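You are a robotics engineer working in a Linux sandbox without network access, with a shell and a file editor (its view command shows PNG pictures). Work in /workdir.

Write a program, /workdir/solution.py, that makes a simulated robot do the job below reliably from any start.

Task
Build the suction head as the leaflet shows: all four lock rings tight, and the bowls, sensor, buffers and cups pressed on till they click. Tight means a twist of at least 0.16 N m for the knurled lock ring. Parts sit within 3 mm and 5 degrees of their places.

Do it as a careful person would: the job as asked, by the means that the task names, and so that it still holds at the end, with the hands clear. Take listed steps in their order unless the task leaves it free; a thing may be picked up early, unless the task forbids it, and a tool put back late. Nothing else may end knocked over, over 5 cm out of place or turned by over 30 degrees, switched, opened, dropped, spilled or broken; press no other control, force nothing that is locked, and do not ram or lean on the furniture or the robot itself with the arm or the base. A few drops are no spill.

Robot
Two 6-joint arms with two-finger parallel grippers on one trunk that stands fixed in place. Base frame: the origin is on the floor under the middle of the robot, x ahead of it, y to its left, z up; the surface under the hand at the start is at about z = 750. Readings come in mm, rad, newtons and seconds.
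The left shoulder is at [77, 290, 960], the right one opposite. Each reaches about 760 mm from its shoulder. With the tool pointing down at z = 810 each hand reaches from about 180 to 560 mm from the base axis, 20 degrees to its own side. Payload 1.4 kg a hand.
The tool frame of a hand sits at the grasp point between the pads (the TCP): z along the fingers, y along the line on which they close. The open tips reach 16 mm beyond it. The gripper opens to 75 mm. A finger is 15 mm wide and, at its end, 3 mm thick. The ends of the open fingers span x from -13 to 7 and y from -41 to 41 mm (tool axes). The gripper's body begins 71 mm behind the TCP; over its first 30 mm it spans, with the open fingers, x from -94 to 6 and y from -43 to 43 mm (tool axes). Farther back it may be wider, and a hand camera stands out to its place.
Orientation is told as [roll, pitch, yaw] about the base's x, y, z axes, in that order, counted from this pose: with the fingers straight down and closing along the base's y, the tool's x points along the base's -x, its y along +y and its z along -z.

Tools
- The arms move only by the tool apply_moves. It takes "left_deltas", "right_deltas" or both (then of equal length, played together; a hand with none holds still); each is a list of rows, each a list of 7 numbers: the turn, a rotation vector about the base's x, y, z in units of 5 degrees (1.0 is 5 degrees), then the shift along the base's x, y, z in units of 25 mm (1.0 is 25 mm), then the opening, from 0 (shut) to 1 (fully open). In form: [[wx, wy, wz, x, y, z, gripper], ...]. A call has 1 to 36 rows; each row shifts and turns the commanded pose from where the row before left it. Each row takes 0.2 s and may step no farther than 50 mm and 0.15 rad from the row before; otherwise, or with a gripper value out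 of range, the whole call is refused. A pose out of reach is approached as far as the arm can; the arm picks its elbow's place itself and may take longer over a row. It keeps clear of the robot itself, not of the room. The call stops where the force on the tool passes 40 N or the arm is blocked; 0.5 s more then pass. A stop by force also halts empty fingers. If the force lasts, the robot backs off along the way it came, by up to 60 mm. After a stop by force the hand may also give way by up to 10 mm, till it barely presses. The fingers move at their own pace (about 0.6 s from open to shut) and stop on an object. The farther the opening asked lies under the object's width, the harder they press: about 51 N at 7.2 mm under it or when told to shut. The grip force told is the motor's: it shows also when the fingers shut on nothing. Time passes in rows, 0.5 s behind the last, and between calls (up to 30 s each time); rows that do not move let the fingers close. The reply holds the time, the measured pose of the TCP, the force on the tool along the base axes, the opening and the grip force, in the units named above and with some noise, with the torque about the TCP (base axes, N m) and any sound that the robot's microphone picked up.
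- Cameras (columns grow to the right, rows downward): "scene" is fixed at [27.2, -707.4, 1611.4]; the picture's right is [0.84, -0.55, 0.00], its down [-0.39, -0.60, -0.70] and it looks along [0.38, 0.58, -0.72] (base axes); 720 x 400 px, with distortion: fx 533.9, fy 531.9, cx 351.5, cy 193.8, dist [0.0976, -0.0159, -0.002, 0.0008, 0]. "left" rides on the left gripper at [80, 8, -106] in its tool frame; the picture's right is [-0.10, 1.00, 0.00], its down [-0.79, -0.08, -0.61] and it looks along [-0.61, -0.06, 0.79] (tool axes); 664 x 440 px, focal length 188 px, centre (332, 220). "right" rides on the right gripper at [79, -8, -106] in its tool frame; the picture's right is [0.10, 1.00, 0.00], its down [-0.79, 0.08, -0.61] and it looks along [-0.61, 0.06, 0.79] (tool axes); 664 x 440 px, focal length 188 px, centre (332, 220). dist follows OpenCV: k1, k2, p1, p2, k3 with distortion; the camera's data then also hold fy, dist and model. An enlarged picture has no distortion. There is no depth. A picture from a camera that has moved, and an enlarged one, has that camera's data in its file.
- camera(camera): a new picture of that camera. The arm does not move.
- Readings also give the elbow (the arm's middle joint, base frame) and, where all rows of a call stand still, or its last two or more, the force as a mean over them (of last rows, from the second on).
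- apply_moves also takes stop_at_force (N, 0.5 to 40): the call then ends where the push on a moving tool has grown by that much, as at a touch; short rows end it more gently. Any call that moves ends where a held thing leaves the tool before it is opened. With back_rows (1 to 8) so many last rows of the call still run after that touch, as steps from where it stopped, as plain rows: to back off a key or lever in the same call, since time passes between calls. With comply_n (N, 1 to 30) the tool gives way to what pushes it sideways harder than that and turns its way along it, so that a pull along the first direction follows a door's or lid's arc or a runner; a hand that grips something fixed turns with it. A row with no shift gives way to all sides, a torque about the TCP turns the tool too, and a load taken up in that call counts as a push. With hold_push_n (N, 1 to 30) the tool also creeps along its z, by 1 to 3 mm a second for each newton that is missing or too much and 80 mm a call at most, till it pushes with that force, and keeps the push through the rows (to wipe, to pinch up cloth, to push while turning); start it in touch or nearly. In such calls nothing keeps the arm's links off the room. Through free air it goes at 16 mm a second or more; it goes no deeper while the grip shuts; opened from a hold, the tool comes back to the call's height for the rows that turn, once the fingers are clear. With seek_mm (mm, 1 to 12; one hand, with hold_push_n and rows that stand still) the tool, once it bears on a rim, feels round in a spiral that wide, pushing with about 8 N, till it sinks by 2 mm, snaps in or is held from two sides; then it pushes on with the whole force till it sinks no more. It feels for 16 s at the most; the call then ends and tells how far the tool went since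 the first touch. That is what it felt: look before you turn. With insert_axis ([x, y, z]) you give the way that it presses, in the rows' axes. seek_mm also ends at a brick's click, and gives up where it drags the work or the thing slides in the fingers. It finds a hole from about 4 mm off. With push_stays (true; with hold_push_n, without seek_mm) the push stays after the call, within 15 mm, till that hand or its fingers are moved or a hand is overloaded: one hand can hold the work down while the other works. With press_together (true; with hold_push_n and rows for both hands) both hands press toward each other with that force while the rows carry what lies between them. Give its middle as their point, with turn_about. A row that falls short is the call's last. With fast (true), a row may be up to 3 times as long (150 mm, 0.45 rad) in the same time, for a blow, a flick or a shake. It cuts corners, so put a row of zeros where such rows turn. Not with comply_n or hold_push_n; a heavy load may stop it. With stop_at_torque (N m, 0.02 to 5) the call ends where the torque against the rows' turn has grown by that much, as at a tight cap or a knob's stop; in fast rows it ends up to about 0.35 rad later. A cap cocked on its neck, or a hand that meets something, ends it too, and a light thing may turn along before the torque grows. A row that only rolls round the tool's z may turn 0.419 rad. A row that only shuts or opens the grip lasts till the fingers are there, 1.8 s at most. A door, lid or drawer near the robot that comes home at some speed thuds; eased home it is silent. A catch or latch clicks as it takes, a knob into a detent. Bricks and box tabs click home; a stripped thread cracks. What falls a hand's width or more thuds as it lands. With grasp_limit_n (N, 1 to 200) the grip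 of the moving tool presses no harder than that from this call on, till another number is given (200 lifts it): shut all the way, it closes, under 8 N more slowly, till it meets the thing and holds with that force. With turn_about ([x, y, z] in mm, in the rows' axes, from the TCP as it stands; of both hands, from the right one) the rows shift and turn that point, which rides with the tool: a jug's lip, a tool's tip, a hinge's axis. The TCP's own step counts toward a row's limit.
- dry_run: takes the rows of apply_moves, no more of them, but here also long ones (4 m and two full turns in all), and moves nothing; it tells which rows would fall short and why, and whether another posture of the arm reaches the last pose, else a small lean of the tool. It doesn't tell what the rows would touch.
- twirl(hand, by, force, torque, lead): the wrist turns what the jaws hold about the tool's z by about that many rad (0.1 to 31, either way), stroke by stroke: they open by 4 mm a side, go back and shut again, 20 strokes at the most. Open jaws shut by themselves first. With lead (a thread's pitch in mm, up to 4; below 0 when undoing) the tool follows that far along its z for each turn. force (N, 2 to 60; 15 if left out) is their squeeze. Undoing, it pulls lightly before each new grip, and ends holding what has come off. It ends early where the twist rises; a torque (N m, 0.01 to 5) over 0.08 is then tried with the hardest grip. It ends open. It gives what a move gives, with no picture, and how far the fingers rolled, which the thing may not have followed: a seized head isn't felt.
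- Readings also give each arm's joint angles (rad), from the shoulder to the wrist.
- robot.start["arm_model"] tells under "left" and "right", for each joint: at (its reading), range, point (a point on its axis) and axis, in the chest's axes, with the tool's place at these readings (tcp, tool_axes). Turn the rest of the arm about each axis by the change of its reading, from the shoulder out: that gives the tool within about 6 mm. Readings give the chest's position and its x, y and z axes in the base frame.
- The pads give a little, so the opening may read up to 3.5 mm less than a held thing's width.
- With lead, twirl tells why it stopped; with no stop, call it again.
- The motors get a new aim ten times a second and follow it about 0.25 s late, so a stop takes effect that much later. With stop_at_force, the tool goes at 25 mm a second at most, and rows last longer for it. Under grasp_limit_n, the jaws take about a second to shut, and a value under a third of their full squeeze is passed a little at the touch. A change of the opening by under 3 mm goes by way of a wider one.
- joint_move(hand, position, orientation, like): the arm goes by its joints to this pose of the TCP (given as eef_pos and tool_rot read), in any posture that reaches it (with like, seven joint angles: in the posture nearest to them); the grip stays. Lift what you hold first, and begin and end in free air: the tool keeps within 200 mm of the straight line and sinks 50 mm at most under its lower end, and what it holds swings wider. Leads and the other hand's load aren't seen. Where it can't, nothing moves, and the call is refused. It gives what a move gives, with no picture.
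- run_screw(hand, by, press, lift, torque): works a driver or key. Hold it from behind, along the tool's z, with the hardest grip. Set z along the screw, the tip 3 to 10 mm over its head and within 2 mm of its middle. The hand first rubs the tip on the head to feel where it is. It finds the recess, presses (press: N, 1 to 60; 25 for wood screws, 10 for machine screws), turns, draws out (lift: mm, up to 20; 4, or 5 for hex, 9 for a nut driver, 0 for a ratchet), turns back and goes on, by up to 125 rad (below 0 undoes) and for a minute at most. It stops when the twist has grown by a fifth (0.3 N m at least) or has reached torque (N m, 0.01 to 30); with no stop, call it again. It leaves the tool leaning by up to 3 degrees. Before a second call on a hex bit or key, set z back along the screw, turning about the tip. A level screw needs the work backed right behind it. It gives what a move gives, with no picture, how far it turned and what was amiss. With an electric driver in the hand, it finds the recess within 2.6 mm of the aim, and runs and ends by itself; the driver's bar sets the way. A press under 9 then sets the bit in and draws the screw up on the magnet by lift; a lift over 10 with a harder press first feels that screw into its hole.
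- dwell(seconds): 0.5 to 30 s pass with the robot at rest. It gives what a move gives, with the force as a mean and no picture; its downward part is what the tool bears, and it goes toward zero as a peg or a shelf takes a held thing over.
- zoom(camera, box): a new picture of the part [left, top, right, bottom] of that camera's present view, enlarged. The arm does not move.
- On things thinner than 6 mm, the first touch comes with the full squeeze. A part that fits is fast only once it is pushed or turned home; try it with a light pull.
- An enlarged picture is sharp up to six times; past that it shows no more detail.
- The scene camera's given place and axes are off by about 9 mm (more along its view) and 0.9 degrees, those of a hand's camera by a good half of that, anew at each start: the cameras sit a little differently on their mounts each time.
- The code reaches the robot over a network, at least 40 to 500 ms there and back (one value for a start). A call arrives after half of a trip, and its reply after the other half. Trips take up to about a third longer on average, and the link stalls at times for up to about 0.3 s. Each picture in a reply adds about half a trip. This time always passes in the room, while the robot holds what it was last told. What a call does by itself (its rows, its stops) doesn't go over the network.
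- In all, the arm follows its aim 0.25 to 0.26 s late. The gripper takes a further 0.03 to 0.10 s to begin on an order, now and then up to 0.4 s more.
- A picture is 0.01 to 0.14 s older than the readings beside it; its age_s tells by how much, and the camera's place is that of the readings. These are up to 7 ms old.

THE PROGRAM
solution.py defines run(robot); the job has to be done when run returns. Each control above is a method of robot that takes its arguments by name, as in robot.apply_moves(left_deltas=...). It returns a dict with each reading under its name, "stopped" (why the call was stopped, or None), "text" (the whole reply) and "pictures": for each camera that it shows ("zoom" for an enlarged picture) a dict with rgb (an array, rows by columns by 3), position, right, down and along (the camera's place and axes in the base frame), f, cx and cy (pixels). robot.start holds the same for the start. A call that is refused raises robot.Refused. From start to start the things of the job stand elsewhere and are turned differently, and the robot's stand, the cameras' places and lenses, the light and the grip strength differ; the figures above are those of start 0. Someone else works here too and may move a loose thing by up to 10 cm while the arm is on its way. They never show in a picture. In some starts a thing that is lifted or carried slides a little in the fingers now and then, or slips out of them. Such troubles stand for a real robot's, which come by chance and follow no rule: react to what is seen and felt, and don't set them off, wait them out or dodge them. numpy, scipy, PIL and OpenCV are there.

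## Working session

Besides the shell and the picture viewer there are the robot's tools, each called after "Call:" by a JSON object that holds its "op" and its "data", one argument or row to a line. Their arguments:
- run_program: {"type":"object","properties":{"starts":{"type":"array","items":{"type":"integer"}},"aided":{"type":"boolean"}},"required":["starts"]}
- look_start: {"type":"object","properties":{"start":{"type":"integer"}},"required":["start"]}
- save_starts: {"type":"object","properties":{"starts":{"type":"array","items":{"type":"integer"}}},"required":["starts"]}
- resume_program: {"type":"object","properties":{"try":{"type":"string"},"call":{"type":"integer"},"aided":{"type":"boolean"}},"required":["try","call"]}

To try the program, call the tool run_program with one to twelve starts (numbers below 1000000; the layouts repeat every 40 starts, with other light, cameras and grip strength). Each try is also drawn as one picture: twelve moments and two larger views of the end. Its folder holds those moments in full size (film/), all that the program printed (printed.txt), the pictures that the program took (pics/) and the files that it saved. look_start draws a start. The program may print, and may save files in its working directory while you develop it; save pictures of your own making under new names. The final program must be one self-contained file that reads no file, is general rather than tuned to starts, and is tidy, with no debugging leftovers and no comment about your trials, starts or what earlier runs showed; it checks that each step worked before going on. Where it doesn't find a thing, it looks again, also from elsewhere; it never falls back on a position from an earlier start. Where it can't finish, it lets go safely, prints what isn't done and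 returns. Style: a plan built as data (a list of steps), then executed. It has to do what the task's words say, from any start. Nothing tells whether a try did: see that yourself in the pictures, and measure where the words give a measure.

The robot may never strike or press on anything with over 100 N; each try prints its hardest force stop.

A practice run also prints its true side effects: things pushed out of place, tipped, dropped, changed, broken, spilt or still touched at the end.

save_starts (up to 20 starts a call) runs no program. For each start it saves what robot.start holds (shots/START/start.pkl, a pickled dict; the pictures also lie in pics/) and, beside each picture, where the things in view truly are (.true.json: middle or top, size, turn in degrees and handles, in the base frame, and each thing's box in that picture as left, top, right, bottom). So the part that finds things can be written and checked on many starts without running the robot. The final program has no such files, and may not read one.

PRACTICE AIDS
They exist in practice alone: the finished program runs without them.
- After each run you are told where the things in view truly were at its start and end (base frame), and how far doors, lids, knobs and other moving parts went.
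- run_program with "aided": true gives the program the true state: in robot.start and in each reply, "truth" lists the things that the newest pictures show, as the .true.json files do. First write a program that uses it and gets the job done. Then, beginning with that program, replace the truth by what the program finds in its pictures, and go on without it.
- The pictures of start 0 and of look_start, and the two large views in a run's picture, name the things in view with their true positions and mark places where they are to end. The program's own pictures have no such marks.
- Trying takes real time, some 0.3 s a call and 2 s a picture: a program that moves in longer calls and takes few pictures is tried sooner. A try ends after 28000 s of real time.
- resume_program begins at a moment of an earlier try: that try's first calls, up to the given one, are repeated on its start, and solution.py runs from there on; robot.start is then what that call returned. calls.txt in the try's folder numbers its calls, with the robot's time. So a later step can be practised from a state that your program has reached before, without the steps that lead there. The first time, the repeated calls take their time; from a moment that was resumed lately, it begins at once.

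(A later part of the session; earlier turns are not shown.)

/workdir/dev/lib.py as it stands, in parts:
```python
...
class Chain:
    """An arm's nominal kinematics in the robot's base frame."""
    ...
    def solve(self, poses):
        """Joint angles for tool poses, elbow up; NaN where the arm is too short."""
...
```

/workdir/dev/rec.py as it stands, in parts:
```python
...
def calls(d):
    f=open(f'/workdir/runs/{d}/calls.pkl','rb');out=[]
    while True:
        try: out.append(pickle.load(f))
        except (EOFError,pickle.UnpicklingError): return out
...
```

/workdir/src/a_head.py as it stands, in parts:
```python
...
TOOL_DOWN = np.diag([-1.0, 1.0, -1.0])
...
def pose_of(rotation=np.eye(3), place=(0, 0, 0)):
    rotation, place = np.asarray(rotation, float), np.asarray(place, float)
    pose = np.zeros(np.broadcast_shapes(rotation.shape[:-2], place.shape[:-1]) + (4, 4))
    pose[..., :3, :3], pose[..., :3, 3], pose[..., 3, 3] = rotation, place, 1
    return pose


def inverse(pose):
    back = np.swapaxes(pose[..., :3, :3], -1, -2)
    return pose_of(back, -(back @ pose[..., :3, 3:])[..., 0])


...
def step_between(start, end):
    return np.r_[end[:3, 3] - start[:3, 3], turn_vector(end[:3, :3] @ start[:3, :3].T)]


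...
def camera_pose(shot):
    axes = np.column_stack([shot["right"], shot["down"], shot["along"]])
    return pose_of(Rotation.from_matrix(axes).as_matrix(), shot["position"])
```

```bash
cd /workdir && cat src/g_bench.py src/h_grasp.py src/i_hands.py
```

```text
# ---------------------------------------------------------------- the bench

class Bench:
    """Both arms, and what is known of the room."""

    STATIONS = [(x, y) for y, xs in ((75, (-160, 20)), (240, (20, -160)), (405, (-160, 20))) for x in xs]

    def __init__(self, robot):
        mat = find_mat(robot.start["pictures"].values())
        self.arms = [Arm(robot, hand, mat) for hand in ("left", "right")]
        self.leaflet = leaflet_solid()
        self.parts = []
        self.working = None

    def solids(self, without=None):
        return fixture_solids() + [self.leaflet] + [part.solid for part in self.parts if part is not without]

    def airspace(self, arm):
        """What a travelling arm keeps clear of: also all the room that a loose part may stand in."""
        return self.solids(arm.held) + [Solid.box([[*AREA[0], TABLE_Z], [*AREA[1], 48]])]

    def park(self, arm):
        swing = turn(arm.side * 70 * DEG * Z)
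        place = arm.chain.points[0] * [1, 1, 0] + swing @ [240, 0, 1000]
        arm.travel(arm.chain.solve(pose_of(swing @ TOOL_DOWN, place)), self.airspace(arm))

    def travel(self, arm, goal):
        """Move an arm through the air, with the other one out of its way."""
        if self.working is not arm:
            self.park(self.arms[arm is self.arms[0]])
            self.working = arm
        arm.travel(goal, self.airspace(arm))

    # ---- looking

    def look(self, arm, points=None, margin=0.0):
        """A picture whose pose is fitted to the fixture, if that shows in it."""
        view = arm.picture(points, margin)
        arm.hide_hand(view)
        view.bare = view.hidden.copy()
        if arm.held:
            arm.held.pose = arm.pose @ arm.hold
        for part in self.parts:
            part.hide_in([view])
        view.located = arm.calibration.locate(view, arm.reading, arm.sides)
        view.uncover(view.bare)
        dev_view(arm, view)  # DEV
        return view

    def viewpoint(self, arm, target, distance, leans=(15, 25, 35, 45, 55, 65), swings=(0, 25, -25)):
        """A posture from which the arm's camera sees a target, and how far the sight leans; or None.
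        The leans are from the vertical, the swings from the way to the arm's foot."""
        toward = np.arctan2(*(arm.foot - target)[1::-1])
        for lean in leans:
            for swing in swings:
                eye = target + distance * (np.cos(lean * DEG) * Z + np.sin(lean * DEG) * level(toward + swing * DEG))
                options = arm.postures_to_see(eye, target)[:6]
                if len(options) and not crosses_box(carry(inverse(arm.calibration.base), target),
                                                    carry(inverse(arm.calibration.base), eye), ROBOT_DECK):
                    options = options[arm.clearance(options, self.airspace(arm)) > 12]
                    if len(options):
                        return options[0], lean
        return None

    def aim(self, target, distances, arms=None, **ways):
        """Point a camera at a target, the nearest arm's that can.  Gives that arm."""
        arms = sorted(arms or self.arms, key=lambda arm: np.linalg.norm(arm.foot - target) - 120 * (arm is self.working))
        for distance in distances:
            for arm in arms:
                found = self.viewpoint(arm, target, distance, **ways)
                if found:
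                    self.travel(arm, found[0])
                    return arm
        raise Trouble("no camera can be pointed at a place")

    def overview(self, target, arms=None, **ways):
        """A whole and an enlarged view of the ground around a place."""
        arm = self.aim(target, (270, 350, 450), arms, **ways)
        whole = self.look(arm)
        across = whole.pose[:3, 0] * 200, whole.pose[:3, 1] * 125
        return whole, self.look(arm, [target + side * way for side in (-1, 1) for way in across])

    def survey(self):
        """Get to know the arms, the leaflet and the parts."""
        for arm in self.arms:
            arm.find_fingers()
            self.look(arm)
        views = [self.overview(np.array([x, y * arm.side, 0.0]), [arm]) for arm in self.arms for x, y in self.STATIONS]
        wholes, tiles = zip(*views)
        self.leaflet = leaflet_solid(wholes)
        self.parts += find_parts(tiles, self.missing(), self.parts, self.leaflet)

    def missing(self):
        return {kind: count - sum(part.kind == kind for part in self.parts) for kind, count in COUNTS.items()}

    def unmask(self, part, views):
        """Hide in the views all that stands in front of a part, and nothing else."""
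        for view in views:
            view.uncover(view.bare)
            depth = np.linalg.norm(part.middle - view.eye)
            for other in self.parts:
                if other is not part and np.linalg.norm(other.middle - view.eye) < depth:
                    other.hide_in([view])

    def measure(self, part, views, anyhow=False):
        """Refit a loose part to close views, with anyhow in whatever way it may lie.  Tells if it is there."""
        self.unmask(part, views)
        shape, stands = part.shape, anyhow or part.axis[2] > 0.999
        pose, score = shape.search(views, shape.placed(part.middle, Z) if stands else part.pose,
                                   (5.0, 0 if stands else 3 * DEG), stands)
        if anyhow:
            axes = np.array_split(all_axes(240), 8)
            rough = sorted((best_guess(views, shape, part.middle, band, 9) for band in axes), key=lambda guess: -guess[1])
            guesses = [shape.search(views, guess, (1.8, 7 * DEG), True, 6) for guess, _ in rough[:3]]
            leaning, better = max(guesses, key=lambda guess: guess[1])
            print('  anyhow', round(score, 2), round(better, 2), leaning[:3, 2])  # DEV
            if better > score + 0.06 and (leaning[2, 2] < 0.98 or not on_open_mat(part.middle)):
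                pose, score, stands = leaning, better, False
        tilt = 0.05 if anyhow and not stands else 0.02 * (not stands) + 1e-4
        pose, _, share = shape.fit(views, pose, np.diag([3, 3, 1, tilt, tilt, tilt]) ** 2)
        print('  measure', part.kind, round(score, 2), round(share, 2), pose[:3, 3], pose[:3, 2], 'moved', carry(pose, shape.middle) - part.middle)  # DEV
        dev_part(views, shape, pose, 'measure')  # DEV
        if score > SURE:
            part.pose = shape.placed(carry(pose, shape.middle), Z if stands else pose[:3, 2])
        return score > SURE

    def inspect(self, part):
        """Look at a loose part from two sides to see how it lies.  Tells if it is there."""
        views, arms = [], None
        for side in (1, -1):
            swings = side * np.array([50, 70, 30, 100, 130, 10])
            arm = self.aim(part.middle, (180, 240, 330), arms, leans=(35, 25, 45, 15, 55), swings=swings)
            self.look(arm)
            views.append(self.look(arm, part.middle, 48))
            arms = [arm]
        part.plain = self.measure(part, views, anyhow=True)
        return part.plain


# ---------------------------------------------------------------- planning grips

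GRIPS = {"spring": (14.5, (16, 13, 20)), "ring": (26, (10, 12)), "filter": (20, (14, 18)), "bowl": (33, (24, 18)),
         "sensor": (18, (42, 32, 50)), "buffer": (18, (36, 28, 44)), "cup": (40, (33, 35))}
PADS = np.array([(0, 0, 10), (3, 0, 13), (-3, 0, 13)])


def hold_at(tilt, height, pad=PADS[0]):
    """A part's pose in the tool frame when its axis crosses this point of the pads at this height,
    with the hand tilted from that axis toward its camera's side."""
    rotation = turn(-tilt * DEG * Y) @ TOOL_DOWN
    return inverse(pose_of(rotation, height * Z - rotation @ pad))


@cache
def holds_of(kind):
    """All the ways to hold a part, and what each of them costs."""
    ways = [(hold_at(tilt, height, pad), abs(tilt - 10) / 50 + 0.3 * rank + 0.8 * (order > 0))
            for tilt in range(-170, 181, 10)
            for rank, height in enumerate(GRIPS[kind][1]) for order, pad in enumerate(PADS)]
    return tuple(np.array(column) for column in zip(*ways))


def posture_costs(arm, tools, rise, opening, solids):
    """What it costs the arm to have its tool at each of these poses and to lift it by rise."""
    costs = np.full(tools.shape[:-2], np.inf)
    low, high = (arm.calibration.rough_joints(shifted(tools, lift * Z)) for lift in (4, rise))
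    ease = np.minimum(arm.ease(low), arm.ease(high))
    able = (ease > 0) & (tools[..., 2, 2] < -0.25)
    if able.any():
        near = [solid for solid in solids if solid.distance(tools[able][:1, :3, 3])[0] < 330]
        gaps = arm.clearance(low[able], near, opening, 14.0)
        free = gaps > 5.5
        gaps[free] = np.minimum(gaps[free], arm.clearance(high[able][free], [], opening, 14.0))
        costs[able] = np.where(gaps > 5.5, 2.5 * ramp(gaps, 12, 5.5) + 2 * ramp(ease[able], 0.35, 0)
                               + 0.2 * np.abs(low[able][:, 5]), np.inf)
    return costs


class Stop:
    """A pose at which a part may be taken or left, with each arm's best tool pose for each hold."""

    def __init__(self, bench, part, pose, rise=60, room=7):
        self.pose, self.opening = pose, GRIPS[part.kind][0] + 2 * room
        frames = frame_toward(pose[:3, 2], Z + 1e-3 * X) @ turn(np.arange(24)[:, None] * 15 * DEG * Z)
        tools = pose_of(frames, pose[:3, 3]) @ inverse(holds_of(part.kind)[0])[:, None]
        costs = np.array([posture_costs(arm, tools, rise, self.opening, bench.solids(part)) for arm in bench.arms])
        self.costs, self.tools = costs.min(2), tools[np.arange(len(tools)), costs.argmin(2)]


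@dataclass
class Move:
    """One carry of a part by one arm."""
    cost: float
    arm: Arm
    hold: np.ndarray
    start: Stop
    tool: np.ndarray
    end: Stop


def best_move(bench, kind, starts, end):
    holds, costs = holds_of(kind)
    totals = np.array([start.costs + end.costs + costs for start in starts])
    totals += np.array([[0.4 * (arm is not bench.working)] for arm in bench.arms])
    first, arm, hold = np.unravel_index(np.argmin(totals), totals.shape)
    return Move(totals.min(), bench.arms[arm], holds[hold], starts[first], starts[first].tools[arm, hold], end)


def free_spots(bench, part, toward):
    """Places on the open mat with room around them, those on the way to a point first."""
    spots = np.array([(x, y, 0) for x in range(-170, 61, 38) for y in range(-370, 371, 37)], float)
    room = clearance(bench.solids(part)[2:], (spots + 8 * Z)[:, None], [0], 60.0)
    spots = spots[(room > part.shape.radius + 20) & [on_open_mat(spot, part.shape.radius + 14) for spot in spots]]
    detours = np.linalg.norm(spots - part.middle, axis=1) ** 2 + np.linalg.norm(spots - toward, axis=1) ** 2
    kept = []
    for spot in spots[np.argsort(detours)]:
        if all(np.linalg.norm(spot - other) > 60 for other in kept):
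            kept.append(spot)
    return kept


def plan_move(bench, part, goal):
    """The next carry that brings a part toward the goal: there at once, or by way of
    a spot on the mat where it is stood up or, if it cannot be, laid down another way."""
    shape = part.shape
    poses = [part.pose]
    if part.kind in ("spring", "filter") and part.axis[2] < 0.9:
        poses.append(shape.placed(part.middle, -part.axis))
    starts = [Stop(bench, part, pose) for pose in poses]
    direct = best_move(bench, part.kind, starts, goal)
    if direct.cost < np.inf:
        return direct
    onward, routes = [(goal, 0)], []
    for spot in free_spots(bench, part, goal.pose[:3, 3]):
        stand = Stop(bench, part, pose_of(place=spot), room=5)
        rest, first = (best_move(bench, part.kind, *ends) for ends in (([stand], goal), (starts, stand)))
        onward.append((stand, rest.cost + 5))
        routes += [(first.cost + rest.cost, first)] if first.cost + rest.cost < np.inf else []
        if len(routes) >= 4:
            break
    for spot in [] if routes else free_spots(bench, part, part.middle)[:8]:
        axes = np.cos(shape.lying) * Z + np.sin(shape.lying) * level(np.arange(8) * np.pi / 4)
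        for centre, axis in zip(shape.resting(np.tile(spot, (8, 1, 1)), axes)[:, 0], axes):
            bed = Stop(bench, part, shape.placed(centre, axis), room=5)
            first = best_move(bench, part.kind, starts, bed)
            rest = min(best_move(bench, part.kind, [bed], stop).cost + further for stop, further in onward)
            routes += [(first.cost + rest, first)] if first.cost + rest < np.inf else []
        if len(routes) >= 4:
            break
    if not routes:
        raise Trouble(f"no way to grip the {part.kind}")
    return min(routes, key=lambda route: route[0])[1]


# ---------------------------------------------------------------- handling

def pick(bench, part, goal):
    """Take a loose part up for its next carry toward the goal.  Gives where that carry ends."""
    for _ in range(4):
        if not (part.plain or bench.inspect(part)):
            raise Lost(part)
        move = plan_move(bench, part, goal)
        arm, part.pose = move.arm, move.start.pose
        print('pick', part.kind, part.middle, arm.hand, 'tilt %.0f cost %.1f' % (np.degrees(np.arctan2(-move.hold[0, 2], -move.hold[2, 2])), move.cost), 'direct' if move.end is goal else move.end.pose[:3, 2:].T.ravel())  # DEV
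        arm.opening = move.start.opening
        bench.travel(arm, arm.raised(arm.calibration.joints(move.tool), max(move.tool[2, 3] + 45, 85)))
        bench.look(arm)
        part.plain = bench.measure(part, [bench.look(arm, part.middle, 45)])
        if part.plain and np.linalg.norm(part.pose[:3, 3] - move.start.pose[:3, 3]) < 7:
            break
    else:
        raise Trouble(f"the {part.kind} is not seen at one place")
    for attempt in range(3):
        tool = moved_with(move.tool, move.start.pose, part.pose)
        above = part.hull[:, 2].max() + 4 - carry(tool, finger_corners(arm.opening, 1))[:, 2].min()
        if not attempt:
            arm.follow([arm.calibration.joints(shifted(tool, (above + 14) * Z))])
        arm.land(shifted(tool, above * Z), 10 * Z, PADS[0], 1.2, 3)
        arm.descend(tool[2, 3])
        seen = bench.measure(part, [bench.look(arm, part.middle, 36)])
        miss = carry(inverse(arm.pose), carry(moved_with(move.tool, move.start.pose, part.pose), PADS[0])) - PADS[0]
        print('  at part', miss)  # DEV
        if seen and (np.abs(miss) < np.array([2.5, 1.8, 2.5]) + 0.7 * attempt).all():
            break
        arm.slide((above + 10) * Z)
        if not seen:
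            part.plain = False
            raise Trouble(f"the {part.kind} is not between the fingers")
    else:
        raise Trouble(f"the fingers do not get around the {part.kind}")
    hold = inverse(arm.pose) @ part.pose
    arm.grip(0)
    arm.held, arm.hold = part, pose_of(frame_along(unit(hold[:3, 2] * [1, 0, 1])), hold[:3, 3] * [1, 0, 1])
    print('  width', arm.width)  # DEV
    arm.slide(25 * Z)
    arm.rise(60)
    check_hold(bench, arm, bench.look(arm, carry(arm.pose @ arm.hold, part.shape.hull), 12))
    return arm, move.end


def moved_with(tool, before, after):
    """A tool pose that keeps its place on a part whose foot and axis have changed."""
    across = np.cross(before[:3, 2], after[:3, 2])
    rotation = turn(unit(across) * angle_between(before[:3, 2], after[:3, 2]))
    return pose_of(rotation @ tool[:3, :3], after[:3, 3] + rotation @ (tool[:3, 3] - before[:3, 3]))


def check_hold(bench, arm, view):
    """Measure anew how the held part sits in the fingers."""
    part, shape = arm.held, arm.held.shape
    tool = view.pose @ inverse(arm.calibration.mount)
    part.pose = expected = tool @ arm.hold
    bench.unmask(part, [view])
    frame = np.kron(np.eye(2), tool[:3, :3])
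    spread = frame @ np.diag([1.0, 0.4, 1.0, 0.012, 0.035, 0.012]) ** 2 @ frame.T
    part.pose, _, share = shape.fit([view], expected, spread)
    score = part.score([view])
    slid, better = shape.search([view], expected, (4.0, 10 * DEG), rounds=6, across=tool[:3, 1])
    if better > score + 0.07:
        part.pose, _, share = shape.fit([view], slid, spread)
    print('  hold', round(score, 2), round(better, 2), round(share, 2), 'w %.1f' % arm.width, frame.T @ np.r_[part.pose[:3, 3] - expected[:3, 3], np.cross(expected[:3, 2], part.axis) * 57])  # DEV
    dev_part([view], shape, part.pose, 'hold')  # DEV
    arm.hold = inverse(tool) @ part.pose


def bring(bench, arm, foot, seat, rise):
    """Carry the held part upright over a place and hold its foot exactly at that point."""
    part = arm.held
    frames = turn(np.arange(48)[:, None] * 7.5 * DEG * Z)
    tools = pose_of(frames, [*foot[:2], seat]) @ inverse(arm.hold)
    costs = posture_costs(arm, tools, rise, GRIPS[part.kind][0] + 8, bench.solids(part))
    if costs.min() == np.inf:
        raise Trouble(f"the {part.kind} cannot be brought to its place as it is held")
    wanted = pose_of(frames[np.argmin(costs)], foot)
    bench.travel(arm, arm.calibration.joints(shifted(wanted, 14 * Z) @ inverse(arm.hold)))
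    bench.look(arm)
    for attempt in range(4):
        held = carry(arm.pose @ arm.hold, part.shape.hull)
        check_hold(bench, arm, bench.look(arm, np.r_[held, [foot, [*foot[:2], PLATE_Z]]], 22))
        miss = carry(arm.pose, arm.hold[:3, 3]) - foot
        print('  over', miss, (arm.pose @ arm.hold)[:2, 2] * 57)  # DEV
        if attempt and np.hypot(*miss[:2]) < 0.6 + 0.3 * attempt:
            return
        arm.land(moved_with(arm.pose, arm.pose @ arm.hold, wanted), 9 * Z, arm.hold[:3, 3])
```

```bash
cd /workdir && cat dev/e3.py dev/devlog.py dev/build.py dev/ed.py dev/fits.py dev/jl.py dev/rec.py dev/plant.py dev/fake.py; ls runs | tail; ls shots | head -30
```

```text
def foot(arm): return carry(arm.pose, arm.hold[:3, 3])
def nearest(bench, kind, p): return min((q for q in bench.parts if q.kind == kind and not q.fitted), key=lambda q: np.linalg.norm(q.middle - p) + 300 * (not q.plain))
def fetch(bench, kind, xy, mouth, seat):
    part = nearest(bench, kind, np.array([*xy, 0]))
    goal = Stop(bench, part, pose_of(place=[*xy, seat]), mouth - seat + 16, 4)
    arm, end = pick(bench, part, goal); assert end is goal
    bring(bench, arm, np.array([*xy, mouth + 3]), seat, mouth - seat + 16)
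    return arm, part
def letgo(bench, arm, part, up):
    part.pose = arm.pose @ arm.hold; part.fitted = True; arm.held = None
    say('open', arm.grip(GRIPS[part.kind][0] + 8), arm.hand); arm.slide(up * Z)
    v = bench.look(arm, part.middle, 45); bench.unmask(part, [v])
    P, sc = part.shape.search([v], pose_of(place=part.pose[:3, 3]), (3, 0), rounds=6); P, _, sh = part.shape.fit([v], P, np.diag([1, 1, 3, .01, .01, .01]) ** 2); dev_part([v], part.shape, P, 'end'); print('  ended', sc, sh, P[:3, 3] - PLATE_Z * Z); part.pose = P
def main(robot):
    bench = Bench(robot); bench.survey(); print(bench.missing())
    for p in bench.parts: print(p.kind, p.middle, p.axis, p.plain)
    checkpoint(bench, 'survey')
    for xy in (STEMS[3], STEMS[2]):
        arm, part = fetch(bench, 'spring', xy, PLATE_Z + 64, PLATE_Z)
        for d in (12, 12, 45):
            arm.slide(-d * Z); say('down %s' % foot(arm), arm.reply, arm.hand)
        letgo(bench, arm, part, 60)
    arm, part = fetch(bench, 'filter', SEATS[1], PLATE_Z + 20, PLATE_Z + 6)
    for d in (10, 10):
        arm.slide(-d * Z); say('down %s' % foot(arm), arm.reply, arm.hand)
    letgo(bench, arm, part, 50)
    checkpoint(bench, 'springs')
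    arm, part = fetch(bench, 'ring', STEMS[3], PLATE_Z + 64, PLATE_Z + 40)
    for d in (10, 10, 5, 5):
        arm.slide(-d * Z); say('down %s' % foot(arm), arm.reply, arm.hand)
    checkpoint((bench, arm, part), 'ring')
    letgo(bench, arm, part, 40)

import pickle, sys, time, traceback
class Recorder:
    """logs every call to calls.pkl (a stream of pickles; pictures as png)"""
    def __init__(s, robot):
        s.r, s.start, s.Refused, s.n = robot, robot.start, robot.Refused, 0
        s.file = open('calls.pkl', 'wb'); s.put('start', {}, robot.start)
    def put(s, name, args, reply):
        reply = dict(reply)
        reply['pictures'] = {c: dict(p, rgb=cv2.imencode('.png', p['rgb'], [cv2.IMWRITE_PNG_COMPRESSION, 1])[1]) for c, p in reply.get('pictures', {}).items()}
        pickle.dump((name, args, reply), s.file); s.file.flush()
    def __getattr__(s, name):
        def call(**args):
            reply = getattr(s.r, name)(**args); s.n += 1; s.put(name, args, reply); return reply
        return call
np.set_printoptions(precision=2, suppress=True, linewidth=200)
def run(robot):
    global REC
    out = sys.stdout; sys.stdout = open('dev.txt', 'w', buffering=1); t = time.time(); REC = Recorder(robot); end = None
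    try: end = main(REC)
    except Exception:
        traceback.print_exc(file=sys.stdout); end = traceback.format_exc()[-300:]
    sys.stdout = out
    print('wall %.0f cpu %.0f' % (time.time() - t, time.process_time()), end or '')

import os
DEV = dict(views=[], k=0)
def dev_view(arm, view):
    view.n = REC.n
    DEV['views'].append(dict(n=REC.n, tag='wide' if view.f < 200 else 'zoom', hand=arm.hand, pose=view.pose, located=view.located, tool=arm.pose, mount=arm.calibration.mount, width=arm.width, reading=arm.reading, sides=arm.sides))
    pickle.dump(DEV['views'], open('views.pkl', 'wb'))
    if hasattr(view, 'share') and (not view.located or view.share < 0.6 or view.chi > 30): print('    view', REC.n, view.located, 'f %.0f share %.2f chi %.0f' % (view.f, view.share, view.chi), view.step * [1, 1, 1, 57, 57, 57])
def dev_part(views, shape, pose, tag):
    os.makedirs('fits', exist_ok=True); kind = [k for k in SHAPES if SHAPES[k] is shape][0]
    for v in views:
        im = np.clip(255 * (v.rgb / 255.) ** 0.7 * (1 - 0.25 * (v.hidden[..., None] > 0)), 0, 255).astype(np.uint8)
        p = np.r_[carry(pose, shape.outline(carry(inverse(pose), v.eye), 1.5)[0])]
        for pts, col in ((p, (0, 255, 0)), (fixture_outline(v.eye)[0], (255, 0, 255))):
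            for u in v.project(pts):
                if abs(u).max() < 2000: cv2.circle(im, tuple(np.round(u * 8).astype(int).tolist()), 8, col, -1, cv2.LINE_AA, 3)
        cv2.putText(im, '%d %s' % (v.n, tag), (5, 18), 0, 0.6, (255, 255, 0), 2)
        cv2.imwrite('fits/%04d_%s_%s.jpg' % (v.n, tag, kind), im[..., ::-1], [cv2.IMWRITE_JPEG_QUALITY, 85])
    pickle.dump((tag, kind, [v.n for v in views], pose), open('fits.pkl', 'ab'))
class _P(pickle.Pickler):
    def persistent_id(s, o): return 'robot' if isinstance(o, Recorder) else None
class _U(pickle.Unpickler):
    def persistent_load(s, i): return REC
    def find_class(s, m, n): return globals()[n] if n in ('Bench', 'Arm', 'Chain', 'Calibration', 'Part', 'Solid', 'Site', 'Stop') else super().find_class(m, n)
def checkpoint(state, name):
    import copyreg, types
    mod = sys.modules.setdefault(Bench.__module__, types.ModuleType(Bench.__module__))
    for k, v in list(globals().items()):
        if isinstance(v, type): setattr(mod, k, v)
    _P(open('ck_%s.pkl' % name, 'wb')).dump((REC.n, state)); print('CHECKPOINT', name, REC.n)
def restore(run, name):
    REC.n, state = _U(open('/workdir/runs/%s/ck_%s.pkl' % (run, name), 'rb')).load(); return state
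def say(tag, r, hand):
    import re
    extra = [l for l in r['text'].splitlines() if not re.match(r'(t|left_\w[\w ]*|right_\w[\w ]*|chest \w+):', l)]
    print('  ', tag, REC.n, 't %.1f' % r['t'], 'F', np.array(r[hand + '_force']), 'M', np.array(r[hand + '_ft_torque']), 'w', r[hand + '_gripper_width'], r['stopped'] or '', ' | '.join(extra))
"""build.py [tail.py]: join the sources into solution.py; with a tail, a development run"""
import sys,glob,re
src=''.join(open(f).read() for f in sorted(glob.glob('/workdir/src/[a-z]_*.py')))
open('/workdir/dev/lib.py','w').write(src+'\ndef dev_view(*a): pass\ndef dev_part(*a): pass\n')
if len(sys.argv)>1:
    out=src+open('/workdir/dev/devlog.py').read()+open(sys.argv[1]).read()
else:
    out=''.join(l for l in src.splitlines(True) if not l.rstrip().endswith('# DEV')).rstrip()+'\n'
open('/workdir/solution.py','w').write(out)
def sub(path, *pairs):
    path='/workdir/'+path; s=open(path).read()
    for a,b in zip(pairs[::2],pairs[1::2]):
        assert s.count(a)==1,(path,a,s.count(a))
        s=s.replace(a,b)
    open(path,'w').write(s)
def cut(path, start, end, new=''):
    path='/workdir/'+path; s=open(path).read(); assert s.count(start)==1,(start,s.count(start))
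    i=s.index(start); j=s.index(end,i) if end else len(s)
    open(path,'w').write(s[:i]+new+s[j:])
"""fits.py run pattern [first] [count]: tile fit pictures"""
import sys,glob,cv2,numpy as np,re
F=[f for d in sys.argv[1].split(',') for f in sorted(glob.glob(f'/workdir/runs/{d}/fits/*.jpg')) if re.search(sys.argv[2],f.split('/')[-1])]
a=int(sys.argv[3]) if len(sys.argv)>3 else 0;n=int(sys.argv[4]) if len(sys.argv)>4 else 6
print(len(F));I=[cv2.imread(f) for f in F[a:][:n]];c=2 if n<=4 else 3 if n<=9 else 4
while len(I)%c: I.append(I[0]*0)
im=np.vstack([np.hstack(I[i:i+c]) for i in range(0,len(I),c)]);k=min(1,1500/im.shape[1])
cv2.imwrite('/workdir/tmp/a.png',cv2.resize(im,None,fx=k,fy=k,interpolation=cv2.INTER_AREA))
"""jl.py run first last: joint-level log"""
from rec import *
import sys
np.set_printoptions(precision=1,suppress=True,linewidth=220,formatter={'float':lambda x:'%6.1f'%x})
C=calls(sys.argv[1]);a,b=int(sys.argv[2]),int(sys.argv[3]);st=C[0][2]
for h in('left','right'):
    ch=Chain(st,h)
    def pose(r): return pose_of(Rotation.from_euler("xyz", r[h+"_tool_rot"]).as_matrix()@TOOL_DOWN, r[h+"_eef_pos"])
    cmd=pose(st);q0=ch.solve(cmd);c0=q0
    for n,(name,arg,r) in enumerate(C):
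        if name=='apply_moves' and h+'_deltas' in arg:
            for row in arg[h+'_deltas']: cmd=nudged(cmd,np.r_[np.array(row[3:6])*25,np.array(row[:3])*5*DEG])
            q=ch.solve(pose(r));c=ch.solve(cmd)
            if a<=n<=b: print(n,h[0],'%2d'%len(arg[h+'_deltas']),'dq',(q-q0)*1000,'lead',(c-q)*1000)
            q0=q;c0=c
"""reading recorded runs"""
from lib import *
import pickle
from x import tile
np.set_printoptions(precision=2,suppress=True,linewidth=200)
def calls(d):
    f=open(f'/workdir/runs/{d}/calls.pkl','rb');out=[]
    while True:
        try: out.append(pickle.load(f))
        except (EOFError,pickle.UnpicklingError): return out
def shot(reply,cam=None):
    p=dict(reply['pictures'][cam] if cam else list(reply['pictures'].values())[0]);p['rgb']=cv2.imdecode(p['rgb'],cv2.IMREAD_UNCHANGED);return p
def views(d,tag=None):
    C=calls(d);out=[]
    for r in pickle.load(open(f'/workdir/runs/{d}/views.pkl','rb')):
        if tag and not any(t in r['tag'] for t in ([tag] if isinstance(tag,str) else tag)): continue
        v=View(shot(C[r['n']][2]),r['pose']);v.__dict__.update({k:x for k,x in r.items() if k!='pose'});v.truth=C[r['n']][2].get('truth')
        for side in (-1,1): v.hide(finger_corners(v.width,side),3,v.mount)
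        v.hide(HAND_CORNERS,3,v.mount)
        out.append(v)
    return out
def dots(im,uv,col=(0,255,0),k=1,r=1.0):
    for u in uv:
        if abs(u).max()<2000: cv2.circle(im,tuple(np.round((u*k+(k-1)/2)*8).astype(int).tolist()),int(8*r),col,-1,cv2.LINE_AA,3)
    return im
def overlay(w,k=2):
    return dots(cv2.resize(w.rgb,None,fx=k,fy=k,interpolation=cv2.INTER_CUBIC),w.project(fixture_outline(w.eye,True)[0]),k=k)
from fake import *
from prof import NAMES
import json,sys,time,io,contextlib
np.set_printoptions(precision=0,suppress=True,linewidth=200)
SITES={'spring':[(*s,PLATE_Z,80) for s in STEMS],'ring':[(*s,PLATE_Z+47,35) for s in STEMS],'cup':[(*s,PLATE_Z+52,30) for s in STEMS],'filter':[(*s,PLATE_Z+6,30) for s in SEATS],'bowl':[(*s,PLATE_Z,45) for s in SEATS],'buffer':[(*s,PLATE_Z-14,30) for s in BUFFER_HOLES]}
def bench(s):
    b=Bench(Still(s));g=np.random.default_rng(s)
    for a in b.arms: a.calibration.nominal_base=inverse(M[s])
    b.leaflet=Solid.box([[-8,-220,0],[150,220,310]],pose_of(turn(28*DEG*Y),[135,30,-12]))
    for t in json.load(open(f'/workdir/shots/{s}/pics/000_scene.true.json'))['things']:
        k=NAMES[t['name']];c=carry(inverse(M[s]),t['centre']);S=SHAPES[k];ax=Z
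        if t['tilt']>5:
            out=np.pi if c[0]<-190 else np.pi/2 if c[1]>380 else 0
            ax=np.cos(t['tilt']*DEG)*Z+np.sin(t['tilt']*DEG)*level(out+g.normal()*.2)
            if c[0]<-190: c[0]=min(c[0],-200-S.length/2-2)
        b.parts.append(Part(k,S.placed(S.resting(c[None,None],ax[None])[0,0],ax)))
    return b
def tilt(h): return round(np.degrees(np.arctan2(-h[0,2],-h[2,2])))
if __name__=='__main__':
  for s in map(int,sys.argv[1:]):
    b=bench(s);o=[];t=time.time();n={}
    for p in b.parts:
        i=n[p.kind]=n.get(p.kind,-1)+1;x,y,z,rise=SITES[p.kind][i];goal=Stop(b,p,pose_of(place=[x,y,z]),rise,4)
        try:
            m=plan_move(b,p,goal);o.append('%s%s:%s%d%s'%(p.kind[:2],'*'*int(p.axis[2]<.99),m.arm.hand[0],tilt(m.hold),'' if m.end is goal else '>S' if m.end.pose[2,2]>.99 else '>L'))
        except Trouble: o.append(p.kind[:2]+'*'*int(p.axis[2]<.99)+':NONE'+str(p.middle)+str(np.isfinite(goal.costs).any()))
    print(s,' '.join(o),'%.0fs'%(time.time()-t),flush=True)
"""a kinematic stand-in for the robot, for trying plans offline"""
from lib import *
import pickle
M=pickle.load(open('/workdir/tmp/mats.pkl','rb'))
def start(s): return pickle.load(open(f'/workdir/shots/{s}/start.pkl','rb'))
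class Still:
    def __init__(s,n): s.start=start(n)
    def camera(s,camera): return {'pictures':s.start['pictures']}
009_start12
010_start0
010_start18
010_start2
011_start1
011_start11
012_start1
013_start1
014_start5
014_start6
0
1
10
11
12
13
14
15
16
17
18
19
2
3
4
5
6
7
8
9
```

View /workdir/start0/pics/000_scene.png

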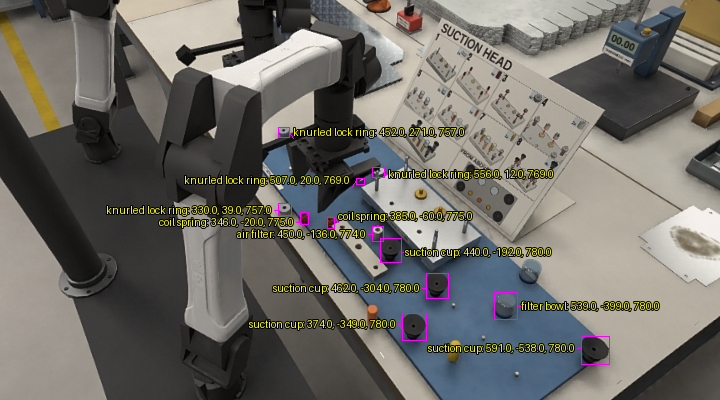

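```bash
cd /workdir && cat runs/014_start6/dev.txt | cut -c1-220 | tail -50; cd dev; python jl.py 014_start6 42 70
```

```text
fingers 0.8709677419354839 [ 2.16 -0.73  1.91 -0.17 -0.09  0.18]
fingers 0.6774193548387096 [10.7  -4.23 -9.16  0.07  0.01  0.18]
  patches 170 
  patches 24 [(72, 516, 0.27), (120, 492, 0.27), (120, 516, 0.26), (-72, -108, 0.26), (144, 516, 0.25), (-216, 180, 0.25), (-72, 12, 0.25), (-72, 36, 0.24), (-216, 156, 0.24), (-72, -36, 0.24), (-72, -12, 0.24), (144, 44
{'spring': 0, 'ring': 0, 'filter': 0, 'bowl': 0, 'sensor': 0, 'buffer': 0, 'cup': 1}
cup [ -51.47 -375.26   18.  ] [0. 0. 1.] True
cup [   0.75 -291.8    18.  ] [0. 0. 1.] True
spring [-28.11 308.84  13.  ] [0. 0. 1.] True
spring [-27.86 221.21  13.  ] [0. 0. 1.] True
cup [  79.48 -250.03   18.  ] [0. 0. 1.] False
bowl [   6.34 -149.95   18.5 ] [0. 0. 1.] True
filter [-76.01 205.92  12.  ] [0. 0. 1.] True
spring [-172.1   102.79   13.  ] [0. 0. 1.] True
bowl [  81.76 -192.22   18.5 ] [0. 0. 1.] False
ring [-50.44 384.71   7.5 ] [0. 0. 1.] False
ring [-120.5  419.1   -4.5] [0. 0. 1.] False
filter [-197.09  184.42   12.  ] [0. 0. 1.] False
buffer [-222.29 -162.41   16.  ] [0. 0. 1.] False
ring [-176.72  355.93    7.5 ] [0. 0. 1.] True
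ring [  9.63 325.05   7.5 ] [0. 0. 1.] True
buffer [-206.49  -70.95   16.  ] [0. 0. 1.] False
spring [-76.76 437.16   1.  ] [0. 0. 1.] False
sensor [-108.01   63.96   30.  ] [0. 0. 1.] False
CHECKPOINT survey 42
pick spring [-172.1   102.79   13.  ] right tilt -20 cost 3.5 direct
  measure spring 0.92 0.73 [-172.45  103.34   -0.92] [-0. -0.  1.] moved [-0.34  0.56 -0.92]
  land [-1.48 -2.4  -0.58]
  land [-0.88 -0.24  0.07]
  measure spring 0.9 0.66 [-172.45  104.14   -0.42] [-0. -0.  1.] moved [0.   0.8  0.49]
  at part [-1.24  1.04 -2.13]
  width 13.6
  hold 0.79 0.82 0.68 w 13.5 [-0.22  0.61 -0.33  0.14 -1.23  0.05]
Traceback (most recent call last):
  File "solution.py", line 1746, in run
    try: end = main(REC)
               ~~~~^^^^^
  File "solution.py", line 1806, in main
    arm, part = fetch(bench, 'spring', xy, PLATE_Z + 64, PLATE_Z)
                ~~~~~^^^^^^^^^^^^^^^^^^^^^^^^^^^^^^^^^^^^^^^^^^^^
  File "solution.py", line 1794, in fetch
    bring(bench, arm, np.array([*xy, mouth + 3]), seat, mouth - seat + 16)
    ~~~~~^^^^^^^^^^^^^^^^^^^^^^^^^^^^^^^^^^^^^^^^^^^^^^^^^^^^^^^^^^^^^^^^^
  File "solution.py", line 1713, in bring
    raise Trouble(f"the {part.kind} cannot be brought to its place as it is held")
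<run_path>.Trouble: the spring cannot be brought to its place as it is held
43 r 22 dq [1565.8 -229.9  788.9 -189.8 -113.3  248.9] lead [   3.4   21.1   -1.2   -3.7   -9.4    4.1]
46 r  1 dq [   2.0   47.8   32.9  -73.3    0.1    6.9] lead [   3.1   19.8   -1.0   -5.3    1.3    2.1]
47 r  5 dq [   1.9   35.1    6.6  -36.0    0.6   -5.5] lead [   3.7   13.5    6.9  -11.6  -11.3    8.1]
48 r  5 dq [   2.0   -6.9    0.8   -6.8    0.5    8.1] lead [   1.5   19.1    4.7   -7.0  -12.6    2.3]
49 r  4 dq [  -2.7   54.6   18.6  -67.9    0.0   -0.2] lead [   0.3   11.5    4.7   -6.0   -5.3    0.2]
51 r  1 dq [   1.0   -0.4    0.3    0.1    0.0   -0.0] lead [  -0.7   12.0    4.4   -6.1   -5.3    0.2]
52 r  5 dq [  -0.2  -48.5  -23.6   72.2    0.1   -0.2] lead [  -2.2  -15.8   -6.0    5.0   -5.4    0.2]
53 r  2 dq [   0.3  -65.2  -47.5  111.7    0.3    0.4] lead [  -2.7  -14.0  -10.9    9.2   -5.6   -0.5]
```

```bash
cd /workdir/dev && python fits.py 014_start5,014_start6 . 0 9
```

```text
7
```

View /workdir/tmp/a.png

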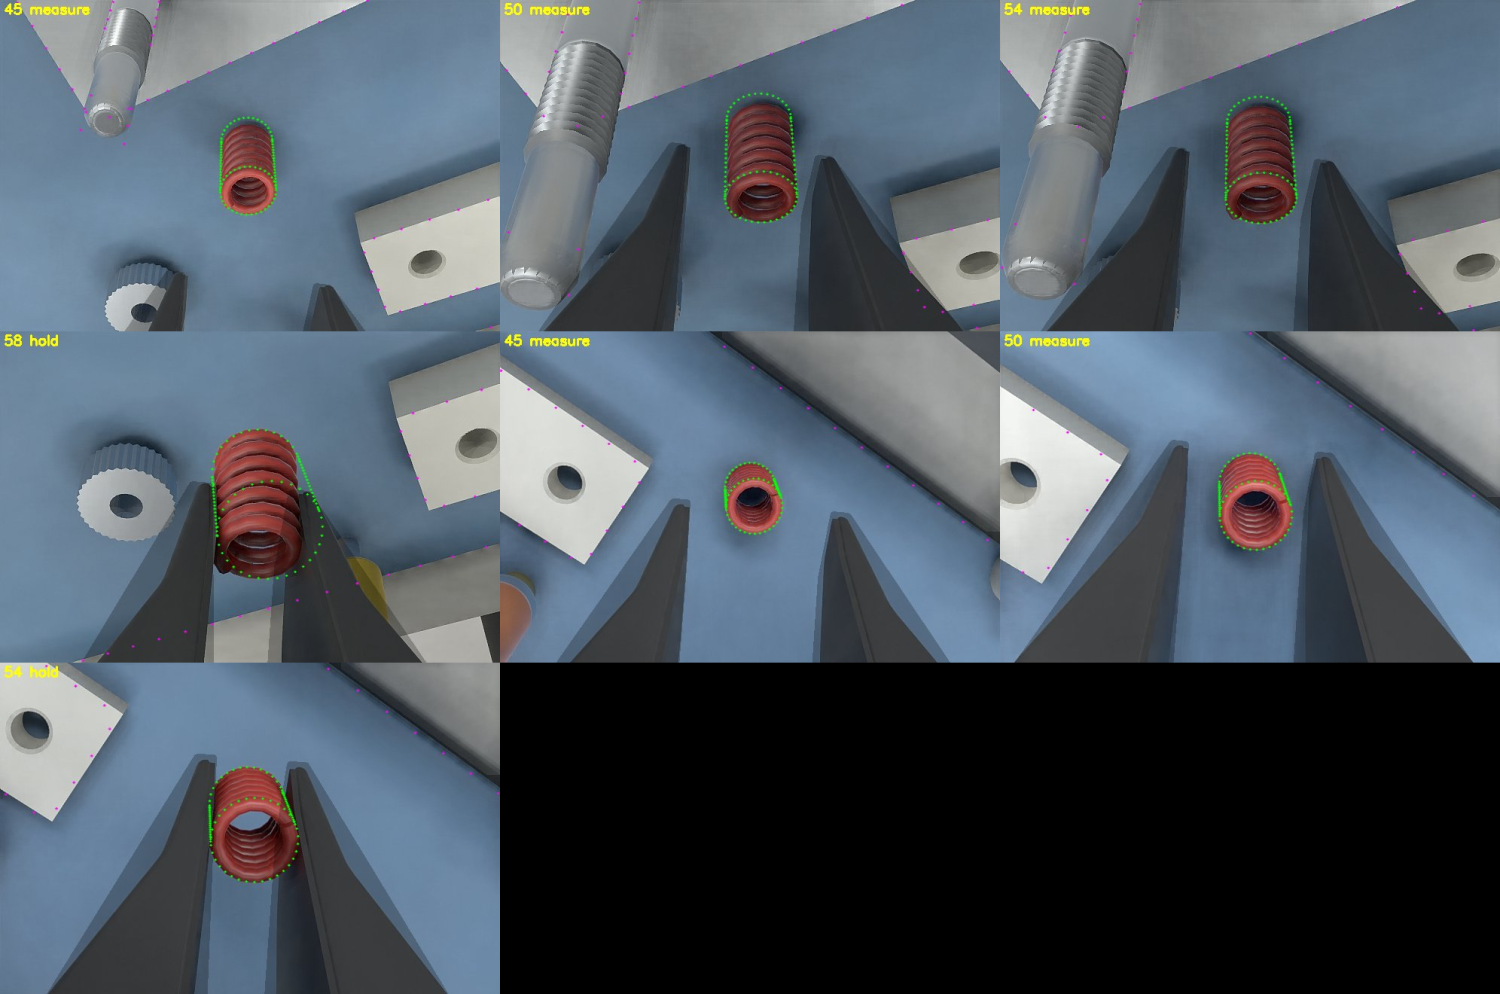

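```bash
cd /workdir/dev && cat > noise.py <<'E'
from rec import *
import sys
np.set_printoptions(precision=2,suppress=True,linewidth=200)
D=[];P=[];E=[];CM=[]
for d in sys.argv[1:]:
    C=calls(d);st=C[0][2]
    for h in('left','right'):
        ch=Chain(st,h)
        def pose(r): return pose_of(Rotation.from_euler("xyz", r[h+"_tool_rot"]).as_matrix()@TOOL_DOWN, r[h+"_eef_pos"])
        for (n0,a0,r0),(n1,a1,r1) in zip(C,C[1:]):
            if h+'_joint angles' not in r1 or h+'_joint angles' not in r0: continue
            t1=np.array(r1[h+'_joint angles'])[Chain.JOINTS]
            E.append((t1-ch.solve(pose(r1)))*1000)
            if n1 in('zoom','camera') and n0 in('zoom','camera'):
                D.append((t1-np.array(r0[h+'_joint angles'])[Chain.JOINTS])*1000);P.append(step_between(pose(r0),pose(r1))*[1,1,1,1e3,1e3,1e3])
                if a1['camera']==a0['camera']==h:
                    c=[camera_pose(list(r['pictures'].values())[0]) for r in (r0,r1)]
                    if n0==n1 or 1: CM.append(step_between(*c)*[1,1,1,1e3,1e3,1e3])
print(len(D),'told',np.std(D,0)/1.414,'pose',np.std(P,0)/1.414);print('told-derived',np.mean(E,0),np.std(E,0));print('cam',np.std(CM,0)/1.414, np.median(np.abs(CM),0))
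print(C[45][2].keys())
E
python noise.py 014_start5 014_start6 013_start1
```

```text
0 told nan pose nan
told-derived [-0.06  0.31 -0.11  0.62  0.04  0.27] [0.59 0.9  1.36 1.27 0.7  0.78]
cam nan nan
dict_keys(['stopped', 'text', 't', 'left_eef_pos', 'left_tool_rot', 'left_force', 'left_ft_torque', 'left_gripper_width', 'left_grasp_force', 'left_joint angles', 'left_elbow', 'right_eef_pos', 'right_tool_rot', 'right_force', 'right_ft_torque', 'right_gripper_width', 'right_grasp_force', 'right_joint angles', 'right_elbow', "left joints allow a turn about the tool's z of", 'chest position', 'chest axes', 'pictures'])
numpy/_core/_methods.py:222: RuntimeWarning: Degrees of freedom <= 0 for slice
  ret = _var(a, axis=axis, dtype=dtype, out=out, ddof=ddof,
numpy/_core/_methods.py:180: RuntimeWarning: invalid value encountered in divide
  arrmean = um.true_divide(arrmean, div, out=arrmean,
numpy/_core/_methods.py:214: RuntimeWarning: invalid value encountered in scalar divide
  ret = ret.dtype.type(ret / rcount)
numpy/_core/fromnumeric.py:3860: RuntimeWarning: Mean of empty slice.
  return _methods._mean(a, axis=axis, dtype=dtype,
numpy/_core/_methods.py:144: RuntimeWarning: invalid value encountered in scalar divide
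  ret = ret.dtype.type(ret / rcount)
```

```bash
cd /workdir/dev && cat > noise.py <<'E'
from rec import *
import sys
np.set_printoptions(precision=2,suppress=True,linewidth=200)
D=[];P=[];E=[];CM=[];CJ=[]
for d in sys.argv[1:]:
    C=calls(d);st=C[0][2]
    for h in('left','right'):
        ch=Chain(st,h)
        def pose(r): return pose_of(Rotation.from_euler("xyz", r[h+"_tool_rot"]).as_matrix()@TOOL_DOWN, r[h+"_eef_pos"])
        M=[c for c in C if c[0]=='apply_moves']
        for (n0,a0,r0),(n1,a1,r1) in zip(M,M[1:]):
            if h+'_deltas' in a1 or h+'_deltas' in a0: continue
            D.append((np.array(r1[h+'_joint angles'])-r0[h+'_joint angles'])[Chain.JOINTS]*1000);P.append(step_between(pose(r0),pose(r1))*[1,1,1,1e3,1e3,1e3]);E.append((ch.solve(pose(r1))-ch.solve(pose(r0)))*1000)
        for (n0,a0,r0),(n1,a1,r1) in zip(C,C[1:]):
            if n1 in('zoom','camera') and n0 in('zoom','camera') and a1['camera']==a0['camera']==h:
                    c=[camera_pose(list(r['pictures'].values())[0]) for r in (r0,r1)]
                    CM.append(step_between(*c)*[1,1,1,1e3,1e3,1e3])
print(len(D),'told',np.std(D,0)/1.414,'pose',np.std(P,0)/1.414,'derived',np.std(E,0)/1.414);print('cam',len(CM),np.std(CM,0)/1.414)
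print(C[45][0],C[45][2]['text'][:600]); print(C[44][2].keys())
E
python noise.py 014_start5 014_start6 013_start1
```

```text
124 told [0.18 0.2  0.32 0.18 0.18 0.06] pose [0.05 0.04 0.03 0.2  0.18 0.3 ] derived [0.21 0.15 0.2  0.16 0.18 0.26]
cam 30 [0.03 0.03 0.04 0.1  0.13 0.07]
apply_moves t: 80.3
left_eef_pos: [378.9, 204.7, 899.9]
left_tool_rot: [-0.004, 0.0, -0.794]
left_force: [2.6, -0.1, 2.2]
left_ft_torque: [0.0, 0.07, 0.0]
left_gripper_width: 75.0
left_grasp_force: 0.0
left_joint angles: [0.347, 0.421, 0.0, 1.635, 1.087, 1.567, -0.447]
left_elbow: [176.9, 256.2, 1199.9]
right_eef_pos: [258.4, -468.1, 989.2]
right_tool_rot: [-0.014, 0.005, -0.003]
right_force: [0.3, 0.1, -0.4]
right_ft_torque: [-0.02, -0.03, 0.03]
right_gripper_width: 75.1
right_grasp_force: 0.1
right_joint angles: [-0.599, 0.084, 0.0, 1.703, 1.353, 1.585, -0.595]
right_elbow: [94.9, -324.2, 1221.2]
left j
dict_keys(['stopped', 'text', 't', 'left_eef_pos', 'left_tool_rot', 'left_force', 'left_ft_torque', 'left_gripper_width', 'left_grasp_force', 'left_joint angles', 'left_elbow', 'right_eef_pos', 'right_tool_rot', 'right_force', 'right_ft_torque', 'right_gripper_width', 'right_grasp_force', 'right_joint angles', 'right_elbow', "left joints allow a turn about the tool's z of", 'chest position', 'chest axes', 'pictures'])
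```

```bash
cd /workdir/dev && cat > noise2.py <<'E'
from rec import *
import sys
np.set_printoptions(precision=1,suppress=True,linewidth=220,formatter={'float':lambda x:'%7.1f'%x})
C=calls(sys.argv[1]);st=C[0][2];h=sys.argv[2];ch=Chain(st,h)
def pose(r): return pose_of(Rotation.from_euler("xyz", r[h+"_tool_rot"]).as_matrix()@TOOL_DOWN, r[h+"_eef_pos"])
mount=inverse(pose(st))@camera_pose(st['pictures'][h])
for n,(name,a,r) in enumerate(C):
    if n<int(sys.argv[3]) or n>int(sys.argv[4]): continue
    if h+'_eef_pos' in r:
        t=np.array(r[h+'_joint angles']);print(n,name[:5],len(a.get(h+'_deltas',[])),t*1000,'der-told',(ch.solve(pose(r))-t[Chain.JOINTS])*1000,r['t'])
    elif name in('zoom','camera') and a['camera']==h: print(n,name[:5],' '*59,'cam-told',(ch.solve(camera_pose(list(r['pictures'].values())[0])@inverse(mount))-t[Chain.JOINTS])*1000)
E
python noise2.py 014_start5 left 42 60; python noise2.py 014_start6 right 42 60
```

```text
43 apply 0 [-1223.0    51.0     0.0  1696.0  1403.0  1569.0     2.0] der-told [   -1.0     0.6     0.2     1.8    -0.2    -1.0] 57.6
46 apply 0 [-1223.0    51.0     0.0  1696.0  1403.0  1569.0     2.0] der-told [   -0.9     0.2     0.5     1.8    -0.2    -0.9] 58.7
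47 apply 0 [-1223.0    51.0     0.0  1696.0  1403.0  1569.0     2.0] der-told [   -1.2     0.2     0.5     1.8    -0.2     0.8] 60.3
48 apply 0 [-1223.0    51.0     0.0  1698.0  1403.0  1569.0     3.0] der-told [   -1.2     0.2    -1.5     1.8    -0.2    -0.2] 61.8
49 apply 0 [-1223.0    51.0     0.0  1698.0  1403.0  1569.0     3.0] der-told [   -1.1    -0.1    -1.1     1.8    -0.2    -0.1] 63.0
51 apply 0 [-1223.0    51.0     0.0  1698.0  1403.0  1569.0     3.0] der-told [   -1.1    -0.1    -1.1     1.8    -0.2    -0.1] 64.8
52 apply 0 [-1223.0    51.0     0.0  1698.0  1403.0  1569.0     3.0] der-told [   -1.4    -0.2    -0.9     1.8    -0.2    -0.4] 66.3
53 apply 0 [-1223.0    51.0     0.0  1698.0  1403.0  1569.0     3.0] der-told [   -1.3    -0.6    -0.6     1.8    -0.2    -0.3] 67.7
55 apply 0 [-1223.0    51.0     0.0  1698.0  1403.0  1569.0     3.0] der-told [   -1.3    -0.6    -0.6     1.8    -0.2    -0.3] 68.9
56 apply 0 [-1223.0    51.0     0.0  1698.0  1403.0  1569.0     3.0] der-told [   -1.3    -0.6    -0.6     1.8    -0.2    -0.3] 70.5
57 apply 0 [-1223.0    51.0     0.0  1698.0  1405.0  1569.0     3.0] der-told [   -1.2    -1.0    -0.2    -0.3    -0.2    -0.2] 71.8Traceback (most recent call last):
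  File "/workdir/dev/noise2.py", line 11, in <module>
    elif name in('zoom','camera') and a['camera']==h: print(n,name[:5],' '*59,'cam-told',(ch.solve(camera_pose(list(r['pictures'].values())[0])@inverse(mount))-t[Chain.JOINTS])*1000)
                                                                                                                                                                ^
NameError: name 't' is not defined. Did you mean: 'st'?
```

```bash
cd /workdir/dev && python noise2.py 014_start5 right 42 60; python noise2.py 014_start6 right 43 60
```

```text
43 apply 22 [  923.0   675.0     0.0  1576.0  1157.0  1445.0   354.0] der-told [    1.5    -0.6    -0.1     0.7     0.3     0.0] 63.1
44 camer                                                             cam-told [   -0.5    -0.0     0.1     1.8    -1.9    -2.2]
45 zoom                                                             cam-told [   -0.1     0.4     0.0     1.7    -2.0    -2.0]
46 apply 1 [  927.0   723.0     0.0  1607.0  1086.0  1445.0   361.0] der-told [   -0.5    -0.8     1.8    -1.6     0.4    -0.1] 64.5
47 apply 5 [  929.0   757.0     0.0  1618.0  1047.0  1445.0   356.0] der-told [   -0.6     0.4    -2.6     1.4     0.9    -0.6] 66.1
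48 apply 5 [  930.0   750.0     0.0  1616.0  1042.0  1447.0   363.0] der-told [    0.4     0.5     0.1    -0.4    -0.6     0.5] 67.8
49 apply 4 [  927.0   805.0     0.0  1635.0   974.0  1447.0   363.0] der-told [    0.8     0.1    -0.2    -0.3    -0.6     0.3] 69.2
50 zoom                                                             cam-told [   -0.9    -0.5    -1.7     1.9    -1.8    -2.6]
51 apply 1 [  929.0   805.0     0.0  1635.0   974.0  1447.0   363.0] der-told [   -0.3    -0.3     0.1    -0.2    -0.6     0.2] 70.5
52 apply 5 [  929.0   756.0     0.0  1611.0  1045.0  1447.0   363.0] der-told [   -0.5     0.2     0.5     0.9    -0.5     0.0] 72.2
53 apply 2 [  929.0   689.0     0.0  1566.0  1157.0  1447.0   363.0] der-told [   -0.1     2.0    -2.0     0.6    -0.3     0.5] 73.3
54 zoom                                                             cam-told [   -2.3     2.3    -3.6     1.7    -1.3    -2.9]Traceback (most recent call last):
  File "/workdir/dev/noise2.py", line 11, in <module>
    elif name in('zoom','camera') and a['camera']==h: print(n,name[:5],' '*59,'cam-told',(ch.solve(camera_pose(list(r['pictures'].values())[0])@inverse(mount))-t[Chain.JOINTS])*1000)
                                                                                                                                                                ^
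NameError: name 't' is not defined. Did you mean: 'st'?
```

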